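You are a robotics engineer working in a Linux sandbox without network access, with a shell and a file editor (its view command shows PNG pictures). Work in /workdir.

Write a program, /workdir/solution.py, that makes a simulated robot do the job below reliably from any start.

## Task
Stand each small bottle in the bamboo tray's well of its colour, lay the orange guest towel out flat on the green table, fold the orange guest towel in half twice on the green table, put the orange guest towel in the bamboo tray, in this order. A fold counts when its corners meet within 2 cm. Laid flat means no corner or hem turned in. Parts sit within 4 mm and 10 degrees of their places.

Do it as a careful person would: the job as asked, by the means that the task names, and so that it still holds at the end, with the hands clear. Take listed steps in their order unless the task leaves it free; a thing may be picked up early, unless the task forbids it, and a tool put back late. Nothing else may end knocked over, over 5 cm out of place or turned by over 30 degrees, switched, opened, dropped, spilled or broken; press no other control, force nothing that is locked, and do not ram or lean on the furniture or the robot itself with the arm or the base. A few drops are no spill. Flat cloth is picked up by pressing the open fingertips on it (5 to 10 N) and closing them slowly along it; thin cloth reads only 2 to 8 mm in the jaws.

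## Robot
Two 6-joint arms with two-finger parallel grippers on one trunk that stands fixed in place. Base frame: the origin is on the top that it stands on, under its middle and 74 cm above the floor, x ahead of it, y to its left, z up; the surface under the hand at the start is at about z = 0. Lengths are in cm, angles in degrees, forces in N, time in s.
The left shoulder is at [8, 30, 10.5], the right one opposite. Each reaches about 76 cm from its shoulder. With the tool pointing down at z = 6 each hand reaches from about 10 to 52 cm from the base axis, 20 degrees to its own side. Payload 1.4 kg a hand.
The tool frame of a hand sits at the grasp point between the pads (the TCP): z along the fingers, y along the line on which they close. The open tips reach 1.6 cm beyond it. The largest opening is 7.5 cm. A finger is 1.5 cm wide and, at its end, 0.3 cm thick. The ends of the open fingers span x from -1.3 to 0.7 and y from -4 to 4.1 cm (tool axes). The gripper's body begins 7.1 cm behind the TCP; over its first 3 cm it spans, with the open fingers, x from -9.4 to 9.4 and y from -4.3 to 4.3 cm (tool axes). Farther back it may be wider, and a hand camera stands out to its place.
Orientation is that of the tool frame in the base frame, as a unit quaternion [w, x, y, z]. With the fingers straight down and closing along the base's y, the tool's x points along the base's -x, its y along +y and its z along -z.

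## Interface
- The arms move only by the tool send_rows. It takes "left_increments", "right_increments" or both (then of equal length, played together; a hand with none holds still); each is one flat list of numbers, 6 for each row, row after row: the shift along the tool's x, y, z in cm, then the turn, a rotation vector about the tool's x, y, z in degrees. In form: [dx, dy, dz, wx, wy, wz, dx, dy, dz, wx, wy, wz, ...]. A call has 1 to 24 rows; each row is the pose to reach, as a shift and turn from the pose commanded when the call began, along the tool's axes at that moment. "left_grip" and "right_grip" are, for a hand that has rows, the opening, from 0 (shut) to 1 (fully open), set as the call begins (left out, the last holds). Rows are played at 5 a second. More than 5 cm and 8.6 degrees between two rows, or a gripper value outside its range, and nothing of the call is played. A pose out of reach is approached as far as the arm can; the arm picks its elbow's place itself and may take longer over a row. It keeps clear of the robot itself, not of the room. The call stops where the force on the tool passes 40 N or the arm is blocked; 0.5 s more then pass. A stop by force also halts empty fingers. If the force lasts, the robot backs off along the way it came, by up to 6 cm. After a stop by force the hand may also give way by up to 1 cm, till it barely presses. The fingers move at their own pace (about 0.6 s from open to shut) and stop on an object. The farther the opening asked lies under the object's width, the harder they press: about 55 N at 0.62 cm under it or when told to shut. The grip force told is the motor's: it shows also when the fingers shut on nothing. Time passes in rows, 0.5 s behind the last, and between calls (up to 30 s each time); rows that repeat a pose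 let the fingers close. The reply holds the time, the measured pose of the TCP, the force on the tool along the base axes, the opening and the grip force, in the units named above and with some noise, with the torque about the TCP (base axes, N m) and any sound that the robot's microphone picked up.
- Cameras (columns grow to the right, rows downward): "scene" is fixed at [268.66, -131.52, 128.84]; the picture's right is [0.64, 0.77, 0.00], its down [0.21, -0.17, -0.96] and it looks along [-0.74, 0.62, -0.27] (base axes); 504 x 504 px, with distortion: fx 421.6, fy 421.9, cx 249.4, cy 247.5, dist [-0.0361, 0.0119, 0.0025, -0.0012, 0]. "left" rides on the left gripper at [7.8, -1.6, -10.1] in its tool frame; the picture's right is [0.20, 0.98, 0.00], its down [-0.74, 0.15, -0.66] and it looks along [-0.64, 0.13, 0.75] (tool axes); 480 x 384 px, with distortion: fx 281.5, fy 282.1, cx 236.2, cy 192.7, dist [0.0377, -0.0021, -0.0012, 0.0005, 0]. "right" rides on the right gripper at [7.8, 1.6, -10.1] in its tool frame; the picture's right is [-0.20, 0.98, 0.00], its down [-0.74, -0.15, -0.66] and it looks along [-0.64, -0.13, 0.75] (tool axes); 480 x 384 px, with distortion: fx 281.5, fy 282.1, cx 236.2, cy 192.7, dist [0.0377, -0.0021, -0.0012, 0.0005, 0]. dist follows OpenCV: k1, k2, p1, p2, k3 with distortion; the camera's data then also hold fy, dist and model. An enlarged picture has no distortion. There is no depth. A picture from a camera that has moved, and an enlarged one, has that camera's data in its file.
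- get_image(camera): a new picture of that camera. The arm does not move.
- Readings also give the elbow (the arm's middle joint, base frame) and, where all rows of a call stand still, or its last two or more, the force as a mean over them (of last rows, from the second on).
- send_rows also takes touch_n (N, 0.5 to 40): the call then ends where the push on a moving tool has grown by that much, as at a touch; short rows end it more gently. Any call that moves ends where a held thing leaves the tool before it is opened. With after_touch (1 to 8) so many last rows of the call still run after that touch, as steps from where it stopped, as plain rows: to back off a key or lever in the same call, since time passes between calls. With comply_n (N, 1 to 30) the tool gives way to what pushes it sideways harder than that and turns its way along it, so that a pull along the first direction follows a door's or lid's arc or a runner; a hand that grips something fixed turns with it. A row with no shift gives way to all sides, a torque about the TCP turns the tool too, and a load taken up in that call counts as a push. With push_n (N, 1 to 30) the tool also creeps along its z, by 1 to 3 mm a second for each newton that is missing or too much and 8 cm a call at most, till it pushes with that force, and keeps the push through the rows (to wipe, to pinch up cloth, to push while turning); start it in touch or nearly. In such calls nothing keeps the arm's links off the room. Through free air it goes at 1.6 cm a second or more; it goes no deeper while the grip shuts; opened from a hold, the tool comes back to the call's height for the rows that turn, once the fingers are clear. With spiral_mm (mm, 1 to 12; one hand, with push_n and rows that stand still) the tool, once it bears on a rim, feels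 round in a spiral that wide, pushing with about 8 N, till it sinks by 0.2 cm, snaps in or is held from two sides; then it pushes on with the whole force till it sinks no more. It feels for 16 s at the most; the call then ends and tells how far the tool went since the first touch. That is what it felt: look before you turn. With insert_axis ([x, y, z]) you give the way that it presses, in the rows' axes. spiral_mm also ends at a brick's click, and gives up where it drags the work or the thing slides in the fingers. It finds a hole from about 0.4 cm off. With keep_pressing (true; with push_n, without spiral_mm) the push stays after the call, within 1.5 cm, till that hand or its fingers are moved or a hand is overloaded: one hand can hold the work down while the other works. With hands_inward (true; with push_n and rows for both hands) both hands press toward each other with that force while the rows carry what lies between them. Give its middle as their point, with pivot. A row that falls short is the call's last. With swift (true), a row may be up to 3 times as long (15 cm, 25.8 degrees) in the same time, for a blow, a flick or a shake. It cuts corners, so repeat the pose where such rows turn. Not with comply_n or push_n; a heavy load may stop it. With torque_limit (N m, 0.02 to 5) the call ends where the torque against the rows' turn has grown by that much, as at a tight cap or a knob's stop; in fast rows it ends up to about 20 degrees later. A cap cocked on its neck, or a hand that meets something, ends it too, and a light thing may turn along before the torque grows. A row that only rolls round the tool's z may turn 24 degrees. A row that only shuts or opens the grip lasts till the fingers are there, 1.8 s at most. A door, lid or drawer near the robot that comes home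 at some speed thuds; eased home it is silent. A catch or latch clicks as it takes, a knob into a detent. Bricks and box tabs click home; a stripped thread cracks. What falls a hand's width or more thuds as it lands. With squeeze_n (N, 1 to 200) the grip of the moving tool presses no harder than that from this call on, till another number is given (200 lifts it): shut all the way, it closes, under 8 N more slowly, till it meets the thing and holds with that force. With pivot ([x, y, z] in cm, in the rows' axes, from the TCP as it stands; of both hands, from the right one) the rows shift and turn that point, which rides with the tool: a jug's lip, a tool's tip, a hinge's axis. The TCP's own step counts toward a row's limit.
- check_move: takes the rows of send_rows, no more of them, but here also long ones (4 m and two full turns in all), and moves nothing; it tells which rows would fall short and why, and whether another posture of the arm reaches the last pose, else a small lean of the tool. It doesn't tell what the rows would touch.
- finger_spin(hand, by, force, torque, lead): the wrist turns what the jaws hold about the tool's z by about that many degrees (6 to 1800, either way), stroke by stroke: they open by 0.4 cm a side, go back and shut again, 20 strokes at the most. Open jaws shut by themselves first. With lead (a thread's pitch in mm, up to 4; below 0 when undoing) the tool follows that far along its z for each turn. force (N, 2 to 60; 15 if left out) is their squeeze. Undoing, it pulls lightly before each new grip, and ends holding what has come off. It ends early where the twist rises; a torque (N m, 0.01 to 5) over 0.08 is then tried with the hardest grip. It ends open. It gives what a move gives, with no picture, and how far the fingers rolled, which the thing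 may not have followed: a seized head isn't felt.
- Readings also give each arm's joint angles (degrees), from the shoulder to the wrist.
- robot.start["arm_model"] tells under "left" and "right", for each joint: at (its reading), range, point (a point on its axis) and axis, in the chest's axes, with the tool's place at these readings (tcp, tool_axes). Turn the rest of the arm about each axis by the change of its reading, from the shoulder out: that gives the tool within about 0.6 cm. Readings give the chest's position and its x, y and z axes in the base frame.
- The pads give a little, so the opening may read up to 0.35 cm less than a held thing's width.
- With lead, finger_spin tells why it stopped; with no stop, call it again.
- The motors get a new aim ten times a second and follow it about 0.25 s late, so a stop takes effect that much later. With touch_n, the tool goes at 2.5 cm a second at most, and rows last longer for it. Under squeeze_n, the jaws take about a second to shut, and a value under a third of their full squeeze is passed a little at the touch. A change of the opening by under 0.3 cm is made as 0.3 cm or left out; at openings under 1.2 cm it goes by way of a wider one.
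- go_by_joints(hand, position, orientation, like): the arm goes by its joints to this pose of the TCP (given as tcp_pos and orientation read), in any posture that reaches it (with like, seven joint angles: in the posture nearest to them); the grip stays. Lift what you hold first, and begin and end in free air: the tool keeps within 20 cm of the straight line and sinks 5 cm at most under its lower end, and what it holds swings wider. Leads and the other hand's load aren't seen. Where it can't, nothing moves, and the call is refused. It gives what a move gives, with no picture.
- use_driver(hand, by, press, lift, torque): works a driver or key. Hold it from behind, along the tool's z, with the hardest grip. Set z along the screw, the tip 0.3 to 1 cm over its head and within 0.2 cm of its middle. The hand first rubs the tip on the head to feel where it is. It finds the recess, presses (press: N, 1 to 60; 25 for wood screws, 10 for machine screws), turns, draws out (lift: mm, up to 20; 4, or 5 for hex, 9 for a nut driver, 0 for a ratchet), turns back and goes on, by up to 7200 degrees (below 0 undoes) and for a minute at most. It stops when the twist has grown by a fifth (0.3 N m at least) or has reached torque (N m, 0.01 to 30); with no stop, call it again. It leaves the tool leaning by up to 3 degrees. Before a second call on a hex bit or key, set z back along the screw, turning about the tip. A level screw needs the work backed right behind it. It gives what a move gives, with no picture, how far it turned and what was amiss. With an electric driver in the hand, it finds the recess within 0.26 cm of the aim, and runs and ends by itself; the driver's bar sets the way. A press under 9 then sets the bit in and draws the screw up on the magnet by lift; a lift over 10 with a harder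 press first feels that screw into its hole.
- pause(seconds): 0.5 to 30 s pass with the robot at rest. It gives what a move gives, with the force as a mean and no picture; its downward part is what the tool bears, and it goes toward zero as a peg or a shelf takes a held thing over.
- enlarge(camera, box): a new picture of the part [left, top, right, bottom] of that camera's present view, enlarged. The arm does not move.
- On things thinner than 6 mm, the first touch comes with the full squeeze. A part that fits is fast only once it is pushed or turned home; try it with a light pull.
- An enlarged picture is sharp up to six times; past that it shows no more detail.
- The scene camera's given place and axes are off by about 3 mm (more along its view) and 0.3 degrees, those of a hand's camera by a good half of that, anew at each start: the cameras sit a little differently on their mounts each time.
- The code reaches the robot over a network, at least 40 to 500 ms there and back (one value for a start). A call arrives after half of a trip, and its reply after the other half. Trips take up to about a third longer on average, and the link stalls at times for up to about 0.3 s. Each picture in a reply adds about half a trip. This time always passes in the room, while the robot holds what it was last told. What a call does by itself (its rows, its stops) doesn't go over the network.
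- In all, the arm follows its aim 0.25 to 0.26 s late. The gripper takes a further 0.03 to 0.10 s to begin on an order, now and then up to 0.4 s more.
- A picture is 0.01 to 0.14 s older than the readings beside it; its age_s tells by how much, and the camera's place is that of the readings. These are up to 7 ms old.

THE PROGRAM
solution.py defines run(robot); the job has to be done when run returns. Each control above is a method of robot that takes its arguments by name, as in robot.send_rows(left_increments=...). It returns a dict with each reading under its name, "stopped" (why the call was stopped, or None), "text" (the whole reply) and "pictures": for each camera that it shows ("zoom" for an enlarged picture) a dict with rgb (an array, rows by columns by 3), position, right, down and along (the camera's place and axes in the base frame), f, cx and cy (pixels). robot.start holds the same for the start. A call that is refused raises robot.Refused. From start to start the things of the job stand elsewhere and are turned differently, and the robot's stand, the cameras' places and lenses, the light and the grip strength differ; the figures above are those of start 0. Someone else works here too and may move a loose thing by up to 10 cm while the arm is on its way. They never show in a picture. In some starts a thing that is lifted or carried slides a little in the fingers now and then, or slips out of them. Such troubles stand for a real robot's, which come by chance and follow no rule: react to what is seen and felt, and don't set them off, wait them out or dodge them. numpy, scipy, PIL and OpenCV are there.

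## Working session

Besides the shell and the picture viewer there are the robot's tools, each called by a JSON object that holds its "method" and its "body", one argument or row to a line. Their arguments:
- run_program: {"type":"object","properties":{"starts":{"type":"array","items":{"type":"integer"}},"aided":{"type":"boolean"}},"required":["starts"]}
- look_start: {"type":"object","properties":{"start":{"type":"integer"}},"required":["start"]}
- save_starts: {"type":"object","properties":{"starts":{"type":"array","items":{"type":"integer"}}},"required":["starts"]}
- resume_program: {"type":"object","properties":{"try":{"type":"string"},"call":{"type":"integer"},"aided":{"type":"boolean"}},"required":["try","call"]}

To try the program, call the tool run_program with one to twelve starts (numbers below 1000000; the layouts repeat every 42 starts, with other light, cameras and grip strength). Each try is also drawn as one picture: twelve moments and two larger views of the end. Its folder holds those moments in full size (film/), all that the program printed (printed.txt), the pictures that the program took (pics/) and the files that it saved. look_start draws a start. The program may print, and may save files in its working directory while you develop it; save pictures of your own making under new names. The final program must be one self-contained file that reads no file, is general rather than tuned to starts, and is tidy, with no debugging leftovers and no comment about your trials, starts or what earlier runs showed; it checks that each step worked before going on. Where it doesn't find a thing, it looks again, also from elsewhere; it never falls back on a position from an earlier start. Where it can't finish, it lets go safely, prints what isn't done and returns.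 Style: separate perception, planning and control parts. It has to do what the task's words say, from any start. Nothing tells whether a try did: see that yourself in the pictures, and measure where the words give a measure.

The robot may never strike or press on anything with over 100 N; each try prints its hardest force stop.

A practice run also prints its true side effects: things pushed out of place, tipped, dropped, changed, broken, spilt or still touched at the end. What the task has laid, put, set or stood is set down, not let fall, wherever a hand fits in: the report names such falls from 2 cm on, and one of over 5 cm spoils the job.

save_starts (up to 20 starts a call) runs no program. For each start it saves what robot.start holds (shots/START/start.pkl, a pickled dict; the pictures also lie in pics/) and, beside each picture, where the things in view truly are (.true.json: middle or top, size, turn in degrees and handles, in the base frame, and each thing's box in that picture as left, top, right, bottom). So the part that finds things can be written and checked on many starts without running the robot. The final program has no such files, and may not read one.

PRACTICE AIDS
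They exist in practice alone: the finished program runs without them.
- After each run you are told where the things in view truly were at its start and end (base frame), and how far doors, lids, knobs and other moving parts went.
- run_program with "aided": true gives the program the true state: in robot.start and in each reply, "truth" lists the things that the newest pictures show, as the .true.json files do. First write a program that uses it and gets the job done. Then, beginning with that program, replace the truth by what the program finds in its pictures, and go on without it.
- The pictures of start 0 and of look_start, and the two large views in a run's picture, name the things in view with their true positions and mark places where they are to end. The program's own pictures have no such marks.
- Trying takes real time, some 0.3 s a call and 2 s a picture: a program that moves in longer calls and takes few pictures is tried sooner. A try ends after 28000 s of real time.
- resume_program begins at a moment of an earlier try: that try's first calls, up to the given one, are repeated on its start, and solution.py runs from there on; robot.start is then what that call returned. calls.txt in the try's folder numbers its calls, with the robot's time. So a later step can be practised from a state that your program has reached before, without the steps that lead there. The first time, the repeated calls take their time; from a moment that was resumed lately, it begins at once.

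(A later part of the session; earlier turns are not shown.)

View /workdir/view/m.png

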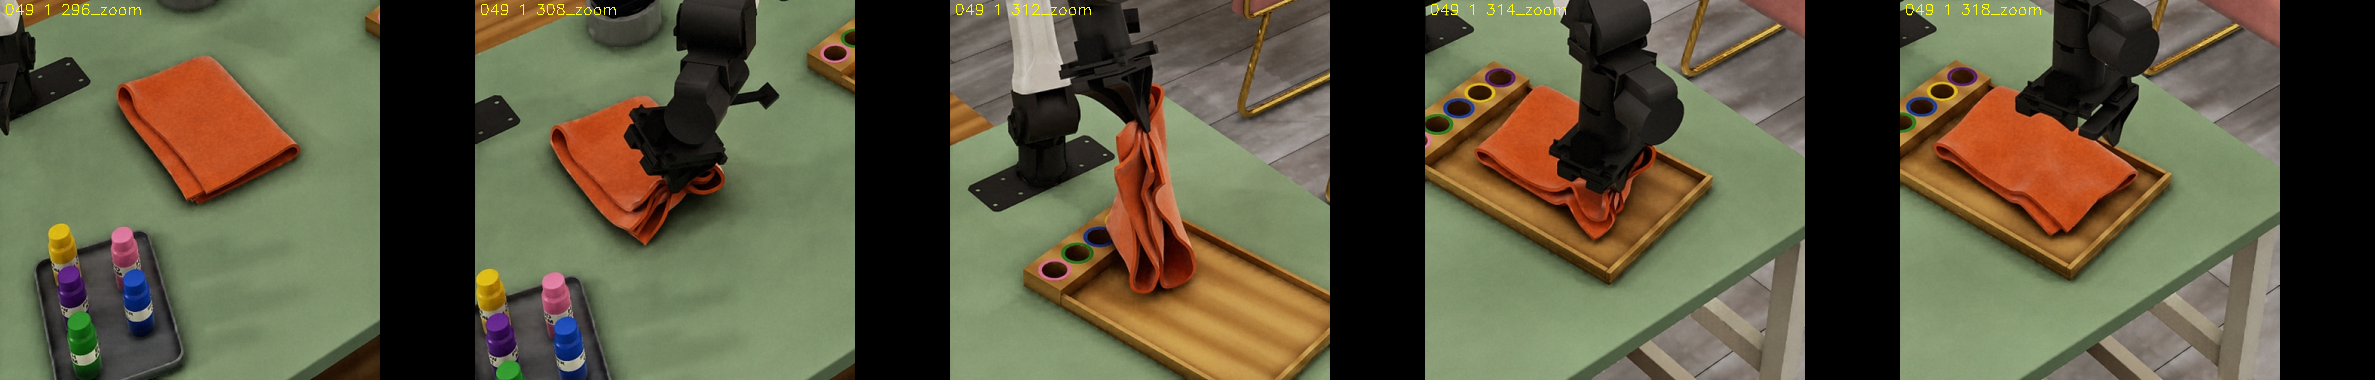

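```bash
cd /workdir && ls && wc -l src/*.py exp/common.py exp/tw.py
```

```text
__pycache__
build.sh
cal0.pkl
cal0.py
cal1.py
cal2.pkl
chk.pkl
col0.py
col3.pkl
dev.py
ed.py
exp
fake.py
kin0.py
lay.py
lay2.py
lib0.py
mont.py
mrun.py
off.py
per0.py
pics
pm.py
pnp0.py
runs
shots
solution.py
sph.pkl
src
start0
stops.py
summ.py
t1.py
t10.py
t11.py
t12.py
t13.py
t14.py
t15.py
t16.py
t17.py
t18.py
t19.py
t2.py
t20.py
t21.py
t22.py
t23.py
t24.py
t25.py
t26.py
t27.py
t28.py
t29.py
t3.py
t30.py
t31.py
t32.py
t33.py
t34.py
t35.py
t36.py
t4.py
t5.py
t6.py
t7.py
t8.py
t9.py
tcal.py
tcal2.py
tcal3.py
tcal4.py
tcal5.py
tcal6.py
tcal7.py
tcol.py
tcol2.py
tcol3.py
tmap.py
tr.py
view
   340 src/10_geometry.py
   308 src/20_perception.py
   103 src/22_map.py
   114 src/24_outline.py
    99 src/30_planning.py
   117 src/32_plan_bottles.py
   227 src/34_plan_towel.py
   116 src/40_control.py
    61 src/45_skills.py
   158 src/50_survey.py
   193 src/55_bottles.py
   355 src/60_towel.py
    73 exp/common.py
   115 exp/tw.py
  2379 total
```

```bash
cd /workdir && cat src/60_towel.py
```

```text
class ClothSkills:
    """Looking at the towel, pinching it, carrying it and letting it go."""

    def __init__(self, skills, scene):
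        self.skills, self.scene = skills, scene
        self.outline = None
        self.held, self.twists = {}, {}

    def clearance(self, hand, neighbour=None):
        arm, blocks = self.skills.arms[hand], self.scene.blocks()
        return lambda joints: arm.clearance(joints, blocks, neighbour, PINCH_OPENING, floor=-1.5)

    def holds(self, hand):
        return 0.12 < self.skills.width(hand) < 3.0

    def tips(self, hand):
        return fingertips(*self.skills.pose(hand))

    def span(self):
        return norm(self.tips("left") - self.tips("right"))

    def views_of(self, hand, targets, count):
        """Steep views from different places that together show the points, each if they can twice."""
        skills = self.skills
        joints, shown, fineness = skills.viewpoints(hand, at_height(targets, 0), (30, 52), 60)
        places = skills.arms[hand].camera(joints)[0]
        worth = shown * np.sqrt(np.maximum(fineness, 0)) * unit(places[:, None] - at_height(targets, 0))[..., 2] ** 2
        views, seen, apart = [], np.zeros(len(targets)), np.ones(len(joints))
        while len(views) < count and shown.any():
            best = (worth @ 0.1 ** seen * apart / np.sum(0.1 ** seen) - joint_distance(joints, skills.joints(hand)) / 2000).argmax()
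            views.append(skills.view_from(hand, joints[best]))
            seen, apart = seen + shown[best], np.minimum(apart, 0.3 + norm(places - places[best]) / 25)
        return views

    def look(self, targets, layers=1):
        """Takes the towel's outline round some points, with more views of any stretch of it that was hidden."""
        hand, views = nearest_hand(targets.mean(axis=0)), []
        self.skills.park(OTHER[hand])
        for count in (2, 1, 1, 1):
            views += self.views_of(hand, targets, count)
            self.outline = Outline(views, self.scene.table, layers)
            if len(self.outline.hidden) < 5:
                break
            targets = (self.outline.hidden[::5, None] + 4 * direction(np.arange(0, 360, 90))).reshape(-1, 2)
        self.skills.park(hand)
        return self.outline

    def shift_seen(self, hand, point, guess=np.zeros(2), reach=2.0):
        """How far the towel's border round a point lies from where it was, if this hand's camera shows it."""
        view = self.skills.snap(hand)
        if view.sample(view.lit, at_height(self.outline.border_near(point) + guess, TOWEL_THICKNESS)).mean() < 0.6:
            return guess
        return self.outline.shift_to(Outline([view], self.scene.table, self.outline.layers), point, guess, reach)

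    def plan(self, choices):
        """The best pinches and postures for some hands, while any other hand is parked."""
        bodies = {hand: None if OTHER[hand] in choices else self.skills.arms[OTHER[hand]].all_spheres(parked(OTHER[hand])) for hand in choices}
        return plan_pinches(self.skills.arms, choices, {hand: self.clearance(hand, bodies[hand]) for hand in choices})

    def approach(self, grips, exact):
        """Brings the open hands above their (pinch, posture) grips; gives the poses that a last look calls for."""
        skills = self.skills
        if grips is None:
            raise Setback("the hands can't get at the towel")
        poses = {hand: skills.arms[hand].pose(joints) for hand, (_, joints) in grips.items()}
        for hand in sorted(poses, key=lambda hand: -norm(poses[hand][0] - skills.arms[hand].base)):
            pinch, joints = grips[hand]
            skills.travel(hand, hovering(skills.arms[hand], joints), pinch.opening)
        for hand, (pinch, _) in grips.items():
            try:
                shift = pinch.inward * (self.shift_seen(hand, pinch.point) @ pinch.inward)
                poses[hand] = poses[hand][0] + at_height(shift, 0), poses[hand][1]
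            except Setback:
                if exact:
                    raise
        return poses

    def take(self, grips, exact=True):
        """Presses the open fingertips down, closes them along the cloth and lifts it a little."""
        skills, poses = self.skills, self.approach(grips, exact)
        if not skills.glide({hand: [(place + 4 * UP, axes), (place + 1.6 * UP, axes)] for hand, (place, axes) in poses.items()}, 2.0):
            raise Setback("something is in the way of the towel")
        skills.glide({hand: [(place + 1.0 * UP, axes)] for hand, (place, axes) in poses.items()}, SLOW)
        down = unit(np.sum([-UP @ axes for _, axes in poses.values()], axis=0))
        skills.hold_still(poses, 8, push_n=PINCH_PUSH, insert_axis=down.tolist())
        self.held = {hand: pinch for hand, (pinch, _) in grips.items()}
        self.shut()
        skills.shift(dict.fromkeys(poses, 2.5 * UP))
        self.twists = self.twists_of(grips)
        if not all(map(self.holds, poses)):
            raise Setback("the pinch did not take the towel")

    def shut(self):
        """On several layers the hand follows the closing jaws, so that the finger on the cloth does not drag the top one."""
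        skills = self.skills
        for hand, pinch in self.held.items():
            openings = np.linspace(pinch.opening, 0.5 * pinch.layers, 4)
            for before, after in zip(openings, openings[1:]) if pinch.layers > 1 else ():
                skills.shift({hand: at_height(pinch.inward * (before - after) / 2, 0)}, grips={hand: after if after > openings[-1] else 0})
        skills.set_jaws(dict.fromkeys(self.held, 0), 4)

    @staticmethod
    def line(tips, turned):
        return heading(tips["left"] - tips["right"]) if len(tips) == 2 else turned

    def twists_of(self, grips):
        """Each hand's yaw against the line between the hands."""
        line = self.line({hand: pinch.point for hand, (pinch, _) in grips.items()}, 0.0)
        return {hand: yaw_and_slant(self.skills.arms[hand].pose(joints)[1])[0] - line for hand, (_, joints) in grips.items()}

    def plan_way(self, starts, ways, twists, turned=0.0):
        """Joint paths that take the fingertips through waypoints; two hands turn with the line between them, one as told."""
        skills, hands = self.skills, list(ways)
        arms = [skills.arms[hand] for hand in hands]
        keys = np.stack([[fingertips(*arm.pose(starts[arm.hand])), *ways[arm.hand]] for arm in arms], axis=1)
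        counts = 1 + (norm(np.diff(keys, axis=0)).max(axis=1) / 3).astype(int)
        tips = np.concatenate([keys[:1]] + [np.linspace(a, b, count + 1)[1:] for a, b, count in zip(keys, keys[1:], counts)])
        yaws = self.line(dict(zip(hands, tips.swapaxes(0, 1))), np.linspace(0, turned, len(tips)))[:, None] + [twists[hand] for hand in hands]

        def gaps(joints):
            bodies = {hand: arm.all_spheres(joints[..., i, :], PINCH_OPENING) for i, (hand, arm) in enumerate(zip(hands, arms))}
            return np.stack([self.clearance(hand, bodies.get(OTHER[hand], skills.body(OTHER[hand])))(joints[..., i, :])
                             for i, hand in enumerate(hands)], -1)

        paths = plan_carrying(arms, [starts[hand] for hand in hands], tips, yaws, gaps)
        if Arm.joint_margin(paths[1:]).min() < -1 or np.abs(np.diff(paths, axis=0)).max() > 40 or gaps(paths).min() < min(gaps(paths[0]).min() - 0.3, 0):
            raise Setback("there is no clear way for the hands with the towel")
        return dict(zip(hands, paths.swapaxes(0, 1)))

    def carry(self, ways, pace=3.0, turned=0.0, checked=True):
        arrived = self.skills.follow(self.plan_way({hand: self.skills.joints(hand) for hand in ways}, ways, self.twists, turned), pace)
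        self.twists = {hand: twist + turned for hand, twist in self.twists.items()}
        if checked and not all(map(self.holds, ways)):
            raise Setback("the towel has slipped from the fingers")
        if not arrived:
            raise Setback("a hand with the towel was stopped on its way")

    def let_go(self, away):
        """Opens the jaws and draws the fingers away from the edge that they held, so that it falls flat."""
        skills, held, self.held = self.skills, self.held, {}
        skills.set_jaws({hand: pinch.opening for hand, pinch in held.items()}, 3)
        places = {hand: skills.pose(hand)[0] + at_height(1.5 * away, 1.0) for hand in held}
        skills.glide({hand: [(place, None), (at_height(place, max(place[2], HOVER)), None)] for hand, place in places.items()}, 2.5)


class TowelWork(ClothSkills):
    """Spreads the towel, folds it and puts it in the tray."""

    def __init__(self, skills, scene):
        super().__init__(skills, scene)
        self.site = self.expected = None
        self.smooth_end, self.missed, self.side = 0, [], 1

    def run(self):
        """Takes the step that is due, and after each looks how far the work has got."""
        steps, stage = (self.spread, self.halve, self.quarter, self.stow), 0
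        self.prepare()
        for _ in range(TOWEL_MOVES):
            try:
                steps[stage]()
            except Setback as setback:
                print(f"Trying again: {setback}.")
                self.free_hands()
            stage = self.review(stage)
            if stage == len(steps):
                return
        raise Setback("the towel does not come to lie as it should")

    def prepare(self):
        views = self.scene.map_middle()
        self.site = plan_site(self.skills.arms.values(), self.scene.table)
        self.look(Outline(views, self.scene.table).border[::15])

    def review(self, stage):
        """The stage reached after a step: the next one, the same one, or else the very first."""
        place, layers = self.expected
        ahead, left = np.mgrid[-1:1:9j, -1:1:5j].reshape(2, -1) * (place.size[:, None] / 2 + 2)
        self.look(place.point(ahead, left), layers)
        return next((reached for reached in (stage + 1, stage) if reached and self.has_reached(reached)), 0)

    def sheet(self):
        return self.outline.sheet(self.site.yaw)

    def has_reached(self, stage):
        if stage == 4:
            return self.scene.tray.side_distance(self.outline.border).max() < 0.5
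        return self.sheet().measures(*SHEET_SIZES[stage], 1.4 if stage == 1 else 2.0) and self.scene.table.room(self.outline.border).min() > -0.7

    def abreast(self, frame, span, stages):
        """Waypoints for the holding hands side by side, from (ahead, height) in a frame."""
        return {hand: [frame.point(ahead, SIDE[hand] * span / 2, z) for ahead, z in stages] for hand in self.held}

    def plan_pair(self, left, right):
        wanted = across(unit(left.tip - right.tip))
        return self.plan({"left": list(corner_pinches(left, wanted)), "right": list(corner_pinches(right, wanted))})

    def choose_corners(self):
        """Grips at the two corners that are most like the ends of a short edge, by choice where the towel lies smooth."""
        def cost_of(pair):
            tips = np.array([corner.tip for corner in pair])
            failures = sum(np.sum(norm(tips - point) < 3.5) for point in self.missed)
            return pair_cost(*pair) + self.skills.random.uniform() + 2 * failures - self.smooth_end * self.site.local(tips)[:, 0].mean() / 10

        pairs = [(cost_of(pair), pair) for pair in itertools.combinations(self.outline.corners[:9], 2) if norm(pair[0].tip - pair[1].tip) > 12]
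        best, least = None, np.inf
        for cost, pair in sorted(pairs, key=lambda entry: entry[0]):
            if cost > least:
                break
            for left, right in (pair, pair[::-1]):
                if left.tip[1] > right.tip[1] - 10:
                    grips, effort = self.plan_pair(left, right)
                    if cost + effort / 15 < least:
                        best, least = grips, cost + effort / 15
        if best is None:
            raise Setback("the towel shows no two corners that the hands can take")
        return best

    def tension(self):
        self.skills.hold_still(HANDS, 2)
        return (self.skills.force("right") - self.skills.force("left"))[:2] @ across(direction(self.site.yaw))

    def stretch(self):
        """Hangs the towel up and draws the hands apart till its top edge is taut; gives their span."""
        span = min(self.span(), TOWEL_WIDTH - 7)
        ways = self.abreast(self.site, span, [HANGING])
        middle = np.mean([self.tips(hand) for hand in HANDS], axis=0)
        lifted = {hand: at_height(middle + (self.tips(hand) - middle) * span / self.span(), 15) for hand in HANDS}
        self.carry({hand: [lifted[hand], *ways[hand]] for hand in HANDS})
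        slack = self.tension()
        while span < WIDEST_SPAN:
            span += 1.5
            self.carry(self.abreast(self.site, span, [HANGING]), 1.0)
            if self.tension() > slack + 7:
                break
        return self.span() - 1.0

    def lay(self, layings):
        """Lets the hanging towel down in the first of some (frame, span, stages) ways that the arms can go."""
        starts = {hand: self.skills.joints(hand) for hand in self.held}
        for frame, span, stages in layings:
            try:
                self.plan_way(starts, self.abreast(frame, span, stages), self.twists)
            except Setback:
                continue
            self.carry(self.abreast(frame, span, stages[:1]), 1.5)
            self.skills.hold_still(self.held, 4)
            self.carry(self.abreast(frame, span, stages[1:]), 2.5)
            return self.let_go(-direction(frame.yaw))
        raise Setback("there is no way to lay the towel down")

    def spread(self):
        """Hangs the towel from two corners and lays it down again.

        The edge that hung free comes to lie smooth. So unless the hands seem to hold the ends of a short edge,
        that free edge is laid within their reach, to be taken next.
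        """
        self.expected = ideal_sheet(self.site.centre, self.site.yaw, SHEET_SIZES[1]), 1
        grips = self.choose_corners()
        self.missed += [pinch.point for pinch, _ in grips.values()]
        self.take(grips, exact=False)
        end, self.smooth_end, self.missed = self.smooth_end, 0, []
        span = self.stretch()
        whole = end >= 0 and abs(span - (TOWEL_WIDTH - 2 * PINCH_INSET)) < 2.4
        self.lay(plan_layings(self.site, span, whole))
        self.smooth_end = -1 if whole else int(span < TOWEL_WIDTH)

    def free_hands(self):
        """Lowers what is still held onto the site, lets it go and draws both arms back."""
        skills = self.skills
        if any(self.holds(hand) and self.tips(hand)[2] > 5 for hand in self.held):
            tips = np.mean([self.tips(hand) for hand in self.held], axis=0)
            stages = [(np.clip(self.site.local(tips)[0], -12, 12), min(tips[2], 35)), (-14, 2)]
            try:
                self.carry(self.abreast(self.site, 22, stages), 2.5, checked=False)
            except Setback:
                skills.glide({hand: [(at_height(skills.pose(hand)[0], 5), None)] for hand in self.held}, SLOW, touch_n=20)
        if self.held:
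            self.let_go(-direction(self.site.yaw))
        for hand in sorted(HANDS, key=lambda hand: -SIDE[hand] * skills.pose(hand)[0][1]):
            skills.park(hand)

    def rehearse(self, fold):
        """The grips for a fold and their cost, which is infinite if the arms can't go the whole way."""
        grips, cost = self.plan({hand: [(pinch, 0)] for hand, pinch in fold.pinches.items()})
        if grips is not None:
            ways = {hand: [at_height(fold.pinches[hand].point, 2.5), *(point for part in fold.waypoints() for point in part[hand])] for hand in HANDS}
            try:
                self.plan_way({hand: joints for hand, (_, joints) in grips.items()}, ways, self.twists_of(grips))
            except Setback:
                return None, np.inf
        return grips, cost

    def fold(self, fold, grips):
        """Turns the pinched edge over; before it lands, each hand looks where its goal has got to."""
        self.take(grips)
        self.carry(fold.waypoints()[0], 2.0)
        shifts = {hand: self.shift_seen(hand, fold.goals[hand], -fold.pull * fold.way, 6.0 if fold.pull else 2.5) for hand in HANDS}
        if not fold.pull:
            shifts = {hand: fold.way * (shift @ fold.way) for hand, shift in shifts.items()}
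        self.carry(fold.waypoints(shifts)[1], 1.5)
        self.let_go(fold.way)

    def second_folds(self, sheet, sides):
        """The ways to fold the halved towel, as (cost, side, fold, grips); the closed side had better face the tray."""
        toward_tray = np.sign(sheet.local(self.scene.tray.bed)[1])
        for side, near_hand in itertools.product(sides, HANDS):
            fold = plan_second_fold(sheet, side, near_hand)
            grips, cost = self.rehearse(fold)
            yield cost + 5 * (side != toward_tray), side, fold, grips

    def halve(self):
        """Folds the towel and draws it in to where the second fold is easiest."""
        sheet, options = self.sheet(), []
        for ahead in FOLDED_AHEAD:
            pull = max(sheet.point(TOWEL_LENGTH / 4, 0)[0] - ahead, 0.1)
            halved = ideal_sheet(sheet.point(TOWEL_LENGTH / 4 - pull, 0)[:2], sheet.yaw, SHEET_SIZES[2])
            cost, side = min(option[:2] for option in self.second_folds(halved, (1, -1)))
            fold = plan_first_fold(sheet, pull, side)
            grips, effort = self.rehearse(fold)
            options.append((cost + effort + pull / 2, halved, side, fold, grips))
        _, halved, self.side, fold, grips = min(options, key=lambda option: option[0])
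        self.expected = halved, 2
        self.fold(fold, grips)

    def quarter(self):
        sheet = self.sheet()
        self.expected = ideal_sheet(sheet.point(0, -self.side * sheet.size[1] / 4)[:2], sheet.yaw, SHEET_SIZES[3]), 4
        self.fold(*min(self.second_folds(sheet, [self.side]), key=lambda option: option[0])[2:])

    def stow(self):
        """Hangs the folded towel from its closed long side and trails it over the tray's rim into the bed."""
        sheet, tray = self.sheet(), self.scene.tray
        outward = self.side * across(direction(sheet.yaw))
        bed = Site(tray.bed, heading(across(tray.along) * np.sign(across(tray.along) @ (tray.bed - sheet.centre))))
        pinch = Pinch((sheet.corners[1, self.side].tip + sheet.corners[-1, self.side].tip) / 2, -outward, 4)
        self.expected = ideal_sheet(tray.bed, bed.yaw + 90, SHEET_SIZES[3]), 4
        parts, turned = plan_stowing(pinch, bed), wrap(2 * (bed.yaw - heading(outward))) / 2
        hand, grips = self.choose_carrier(pinch, parts, turned)
        self.take(grips)
        self.carry({hand: parts[0]}, 1.5, turned)
        self.carry({hand: parts[1]}, 1.5)
        self.let_go(direction(bed.yaw))

    def choose_carrier(self, pinch, parts, turned):
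        for hand in HANDS:
            grips = self.plan({hand: [(pinch, 0)]})[0]
            if grips is not None:
                try:
                    self.plan_way({hand: grips[hand][1]}, {hand: sum(parts, [])}, self.twists_of(grips), turned)
                    return hand, grips
                except Setback:
                    continue
        raise Setback("neither hand can take the towel to the tray")
```

```bash
cd /workdir && cat src/34_plan_towel.py
```

```text
PINCH_OPENING, PINCH_PUSH, PINCH_OUTSIDE, PINCH_INSET = 3.6, 7.0, 0.7, 1.5
TOWEL_MOVES, LAYER_SLIP = 24, 0.9
SHEET_SIZES = {1: (TOWEL_LENGTH, TOWEL_WIDTH), 2: (21.4, 28.2), 3: (21.5, 14.2)}
CLOTH_HOVER, HANGING, WIDEST_SPAN, FOLDED_AHEAD = 11.0, (12.0, 43.0), 32.0, (27.0, 30.0, 33.0)


def plan_site(arms, table):
    """The place for the flat towel, its length pointing away from the robot: bare, and in both hands' reach."""
    centres = np.mgrid[28:44:0.5, -32:32:0.5].reshape(2, -1).T
    rim = evenly_spaced(np.array([[1, 1], [1, -1], [-1, -1], [-1, 1], [1, 1]]) * [TOWEL_LENGTH / 2, TOWEL_WIDTH / 2], 100)
    rim = np.vstack([rim, rim[::5] / 2])
    found = []
    for yaw in range(-30, 31, 3):
        frame = Site(np.zeros(2), yaw)
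        room = table.room(centres[:, None] + frame.point(*rim.T)[:, :2]).min(axis=1)
        costs = 6 * np.maximum(1.5 - room, 0) + 1.5 * np.maximum(3.5 - room, 0) + abs(yaw) / 12
        for arm in arms:
            far, near = (centres + frame.point(end * (TOWEL_LENGTH / 2 - 1), arm.side * 12)[:2] for end in (1, -1))
            costs += np.maximum(norm(far - arm.base[:2]) - 50, 0) ** 2 / 20 + np.maximum(19 - norm(near), 0) ** 2 / 3
            costs += sum(np.maximum((16 if other is arm else 26) - norm(near - other.base[:2]), 0) ** 2 / 3 for other in arms)
        found.append((costs.min(), Site(centres[costs.argmin()], yaw)))
    return min(found, key=lambda entry: entry[0])[1]


def landing(drop, start, end):
    """(Ahead, height) stages that lay a hanging cloth; they begin shallow, or its hem would buckle under."""
    stages = [(start, drop + 1.5), (start - 0.24 * drop, 0.94 * drop)]
    if start - end < 0.9 * drop:
        return stages + [(end + 2, 0.63 * drop), (end, 1.0)]
    return stages + [(start - 0.41 * drop, 0.83 * drop), (end + 4, 4), (end, 1.0)]


def plan_layings(site, span, whole):
    """Ways to lay the towel, the best first, as (frame, span, stages). A long top edge is turned to run along the site."""
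    flap = Pinch(site.centre, UP).flap
    drop = TOWEL_LENGTH - flap
    if whole:
        for shift, spare in ((0, 5.0), (0, 2.0), (1.5, 2.0), (3, 2.0)):
            yield site, span, landing(drop, TOWEL_LENGTH / 2 + shift + spare, flap + shift - TOWEL_LENGTH / 2)
    if span > TOWEL_WIDTH:
        for turned, shift in itertools.product((-90, 90, -65, 65, -40, 40), (1, 5)):
            yield Site(site.point(shift, 0)[:2], site.yaw + turned), span, landing(TOWEL_WIDTH - flap, 14, -10.5)
    for start, end in ((22, -13), (16, -9)):
        yield site, min(span, TOWEL_WIDTH - 1), landing(drop, start, end)


def turning_over(ends, way, length, layers):
    """Waypoints that fold an edge over a cloth of this length, down onto the ends: those before a last look, and after."""
    top = 2 * layers * TOWEL_THICKNESS
    peak = [(length / 2 - 1.5, 0.69 * length)] if layers == 1 else []
    parts = [*peak, (length / 2 - 0.5, length / 2 - 7), (length / 5, top + 0.22 * length)], [(2.5, top + 3), (0, top + 0.3)]
    return [{hand: [at_height(end - back * way, z) for back, z in part] for hand, end in ends.items()} for part in parts]


@dataclass
class Fold:
    """Pinches, the points of the lower layer that they are to meet, and a sideways slip of the upper layer against it."""
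    pinches: dict
    goals: dict
    length: float
    pull: float = 0.0

    @property
    def way(self):
        return self.pinches["left"].inward

    def waypoints(self, shifts=None):
        pinch = self.pinches["left"]
        shifts = shifts or dict.fromkeys(HANDS, -self.pull * self.way)
        ends = {hand: self.goals[hand] + shifts[hand] - self.way * pinch.flap for hand in HANDS}
        return turning_over(ends, self.way, self.length, pinch.layers)


def plan_first_fold(sheet, pull, side):
    """The near edge onto the far one, drawing the towel in by `pull`; a little askew, which the second fold evens out."""
    way = direction(sheet.yaw)
    pinches = {hand: Pinch(sheet.corners[-1, SIDE[hand]].tip - SIDE[hand] * PINCH_INSET * across(way), way) for hand in HANDS}
    goals = {hand: sheet.corners[1, SIDE[hand]].tip - (SIDE[hand] * (PINCH_INSET - 0.35) + side * LAYER_SLIP) * across(way) for hand in HANDS}
    return Fold(pinches, goals, TOWEL_LENGTH, pull)


def plan_second_fold(sheet, side, near_hand):
    """One side of the halved towel onto the other."""
    along = direction(sheet.yaw)
    way, ends = -side * across(along), {near_hand: -1, OTHER[near_hand]: 1}
    places = {edge: {hand: sheet.corners[end, edge].tip - end * PINCH_INSET * along for hand, end in ends.items()} for edge in (1, -1)}
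    return Fold({hand: Pinch(place, way, 2) for hand, place in places[side].items()},
                {hand: place - 0.4 * way for hand, place in places[-side].items()}, TOWEL_WIDTH)


def plan_stowing(pinch, bed):
    """Waypoints that hang the folded towel beside the tray, and those that lay it in; `bed` is headed across the tray."""
    width = SHEET_SIZES[3][1]
    hanging, entry = width + 2, -TRAY_WIDTH / 2 - 3
    lifted = at_height(pinch.point + pinch.inward * width / 2, hanging)
    return ([lifted, bed.point(entry, 0, hanging)],
            [bed.point(entry + 3, 0, width - 2), bed.point(-2, 0, 8), bed.point(2, 0, 6), bed.point(width / 2 - pinch.flap, 0, TRAY_FLOOR + 2.0)])


def pair_cost(first, second):
    """How unlike the two ends of the towel's short edge two corners of the outline are."""
    chord = second.tip - first.tip
    askew = sum(np.degrees(np.arccos(min((corner.edges @ unit(sign * chord)).max(), 1))) for corner, sign in ((first, 1), (second, -1)))
    spare = TOWEL_WIDTH - norm(chord)
    return first.doubt + second.doubt + min(askew / 25, 3) + max(spare, 0) / 4 + np.clip(-2 * (spare + 1.5), 0, 6)


def slanted_axes(yaw, slant):
    """Tool orientation whose camera looks toward yaw, with the fingers tipped by a plane vector of degrees."""
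    return from_rotvec(at_height(-across(slant), 0)) @ tool_axes(yaw)


def yaw_and_slant(axes):
    slant = unit(axes[:2, 2]) * np.degrees(np.arccos(np.clip(-axes[2, 2], -1, 1)))
    return np.array([heading(-(slanted_axes(0, -slant) @ FINGERS_DOWN @ axes)[:, 0]), *slant])


def fingertips(place, axes):
    return place + TIP_REACH * axes[..., 2]


@dataclass
class Pinch:
    """A pinch across an edge of the cloth: one fingertip on the table just outside `point`, the other on the cloth."""
    point: np.ndarray
    inward: np.ndarray
    layers: int = 1

    @property
    def opening(self):
        return PINCH_OPENING + 0.5 * (self.layers - 1)

    @property
    def flap(self):
        """How far beyond the fingertips the edge comes to lie when it is let go."""
        return self.opening - PINCH_OUTSIDE - 0.85

    def pose(self, yaw, lean):
        """The tool's pose; it tips toward the cloth by as much as the cloth is thick."""
        rise = 0.4 * self.layers - 0.2
        tipped = from_rotvec(at_height(-across(self.inward) * np.degrees(rise / self.opening), 0))
        axes = tipped @ tool_axes(yaw, lean)
        middle = self.point + self.inward * (self.opening / 2 - PINCH_OUTSIDE) - 0.3 * direction(yaw)
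        return at_height(middle, rise / 2) - TIP_REACH * axes[..., 2], axes


def corner_pinches(corner, wanted):
    """The ways to pinch a corner, each with a cost for closing along another direction than the wanted one."""
    middle = unit(corner.edges.sum(axis=0))
    half = np.degrees(np.arccos(middle @ corner.edges[0]))
    for turned in np.linspace(-1, 1, 5) * min(half, 90 - half):
        inward = direction(heading(middle) + turned)
        point = corner.tip + PINCH_INSET * np.sqrt(2) * (middle - inward * (middle @ inward))
        yield Pinch(point, inward), np.degrees(np.arccos(min(abs(inward @ wanted), 1))) / 4


def hovering(arm, joints):
    place, axes = arm.pose(joints)
    return arm.reach(at_height(place, CLOTH_HOVER), axes)


def plan_pinches(arms, choices, clearances):
    """For each hand, one of its (pinch, cost) choices and a posture for it, clear of the other hand; and the cost."""
    yaws, leans = np.mgrid[-90:91:180, -12:37:4].reshape(2, -1)
    options = {}
    for hand, pinches in choices.items():
        rated = []
        for pinch, extra in pinches:
            joints, costs = rated_postures(arms[hand], *pinch.pose(heading(pinch.inward) + yaws, leans), clearances[hand])
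            rated += zip(costs + extra + np.abs(leans) / 5, itertools.repeat(pinch), joints)
        options[hand] = sorted(rated, key=lambda option: option[0])[:60]
    costs = sum(np.ix_(*([option[0] for option in options[hand]] for hand in options)))
    if len(options) == 2:
        postures = {hand: np.array([option[2] for option in options[hand]]) for hand in options}
        for stage in (postures, {hand: hovering(arms[hand], joints) for hand, joints in postures.items()}):
            first, second = (arms[hand].all_spheres(joints, PINCH_OPENING)[:, 7:] for hand, joints in stage.items())
            gaps = sphere_gap(first[:, None], second) - 1.0
            costs = np.where(gaps < 0.1, np.inf, costs + 5 * np.maximum(2 - gaps, 0))
    if costs.min() == np.inf:
        return None, np.inf
    best = np.unravel_index(costs.argmin(), costs.shape)
    return {hand: options[hand][index][1:] for hand, index in zip(options, best)}, costs.min()


def plan_carrying(arms, starts, tips, yaws, gaps):
    """Joint paths that take the fingertips of one or both hands through points (step, hand, xyz).

    The hands stay as upright, and as near their yaws (step, hand), as their joints and the gaps allow.
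    Each hand's yaw and slant are sought as seen from its shoulder, where they change least.
    """
    bearings = heading(tips - [arm.base for arm in arms])
    first = np.array([yaw_and_slant(turn(2, -bearing) @ arm.pose(joints)[1]) for arm, joints, bearing in zip(arms, starts, bearings[0])])
    firmness = np.interp(tips[..., 2:], [4, 16], [1 / 8, 1 / 30])
    steps = norm(np.diff(tips, axis=0)).max(axis=1) + 0.3
    smoothing = np.kron(np.diff(np.eye(len(tips)), axis=0) / (3 * np.sqrt(steps))[:, None], np.eye(first.size))

    def postures(angles):
        axes = turn(2, bearings) @ slanted_axes(angles[..., 0], angles[..., 1:])
        places = tips - TIP_REACH * axes[..., 2]
        return np.stack([arm.solve(places[..., i, :], axes[..., i, :, :]) for i, arm in enumerate(arms)], -2)

    def strains(angles):
        joints = postures(angles)
        awry = np.concatenate([wrap(angles[..., :1] + (bearings - yaws)[..., None]), angles[..., 1:]], -1) * firmness
        beyond = np.maximum(7 - np.minimum(joints - JOINT_LOW, JOINT_HIGH - joints), 0)
        close = 4 * np.maximum(1.5 - gaps(joints), 0)[..., None]
        return np.concatenate([awry, beyond, close], -1).reshape(angles.shape[:-2] + (-1,))

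    def unpacked(values):
        return np.concatenate([first.ravel(), values]).reshape(tips.shape)

    def misfits(values):
        return np.concatenate([strains(unpacked(values)).ravel(), smoothing @ unpacked(values).ravel()])

    def slopes(values):
        nudges = 0.2 * np.eye(first.size).reshape(-1, 1, *first.shape)
        changes = (strains(unpacked(values) + nudges) - strains(unpacked(values) - nudges)) / 0.4
        return np.vstack([block_diag(*changes.transpose(1, 2, 0)), smoothing])[:, first.size:]

    guesses = np.tile(first * [1, 0, 0], (40, len(tips), 1, 1))
    guesses[..., 1] = 3.0 * np.arange(40)[:, None, None]
    upright = np.minimum(Arm.joint_margin(postures(guesses)), 5).argmax(axis=0)
    guess = np.take_along_axis(guesses, upright[None, ..., None], 0)[0]
    best = least_squares(misfits, guess[1:].ravel(), slopes, ftol=1e-3, max_nfev=60)
    return postures(unpacked(best.x))
```

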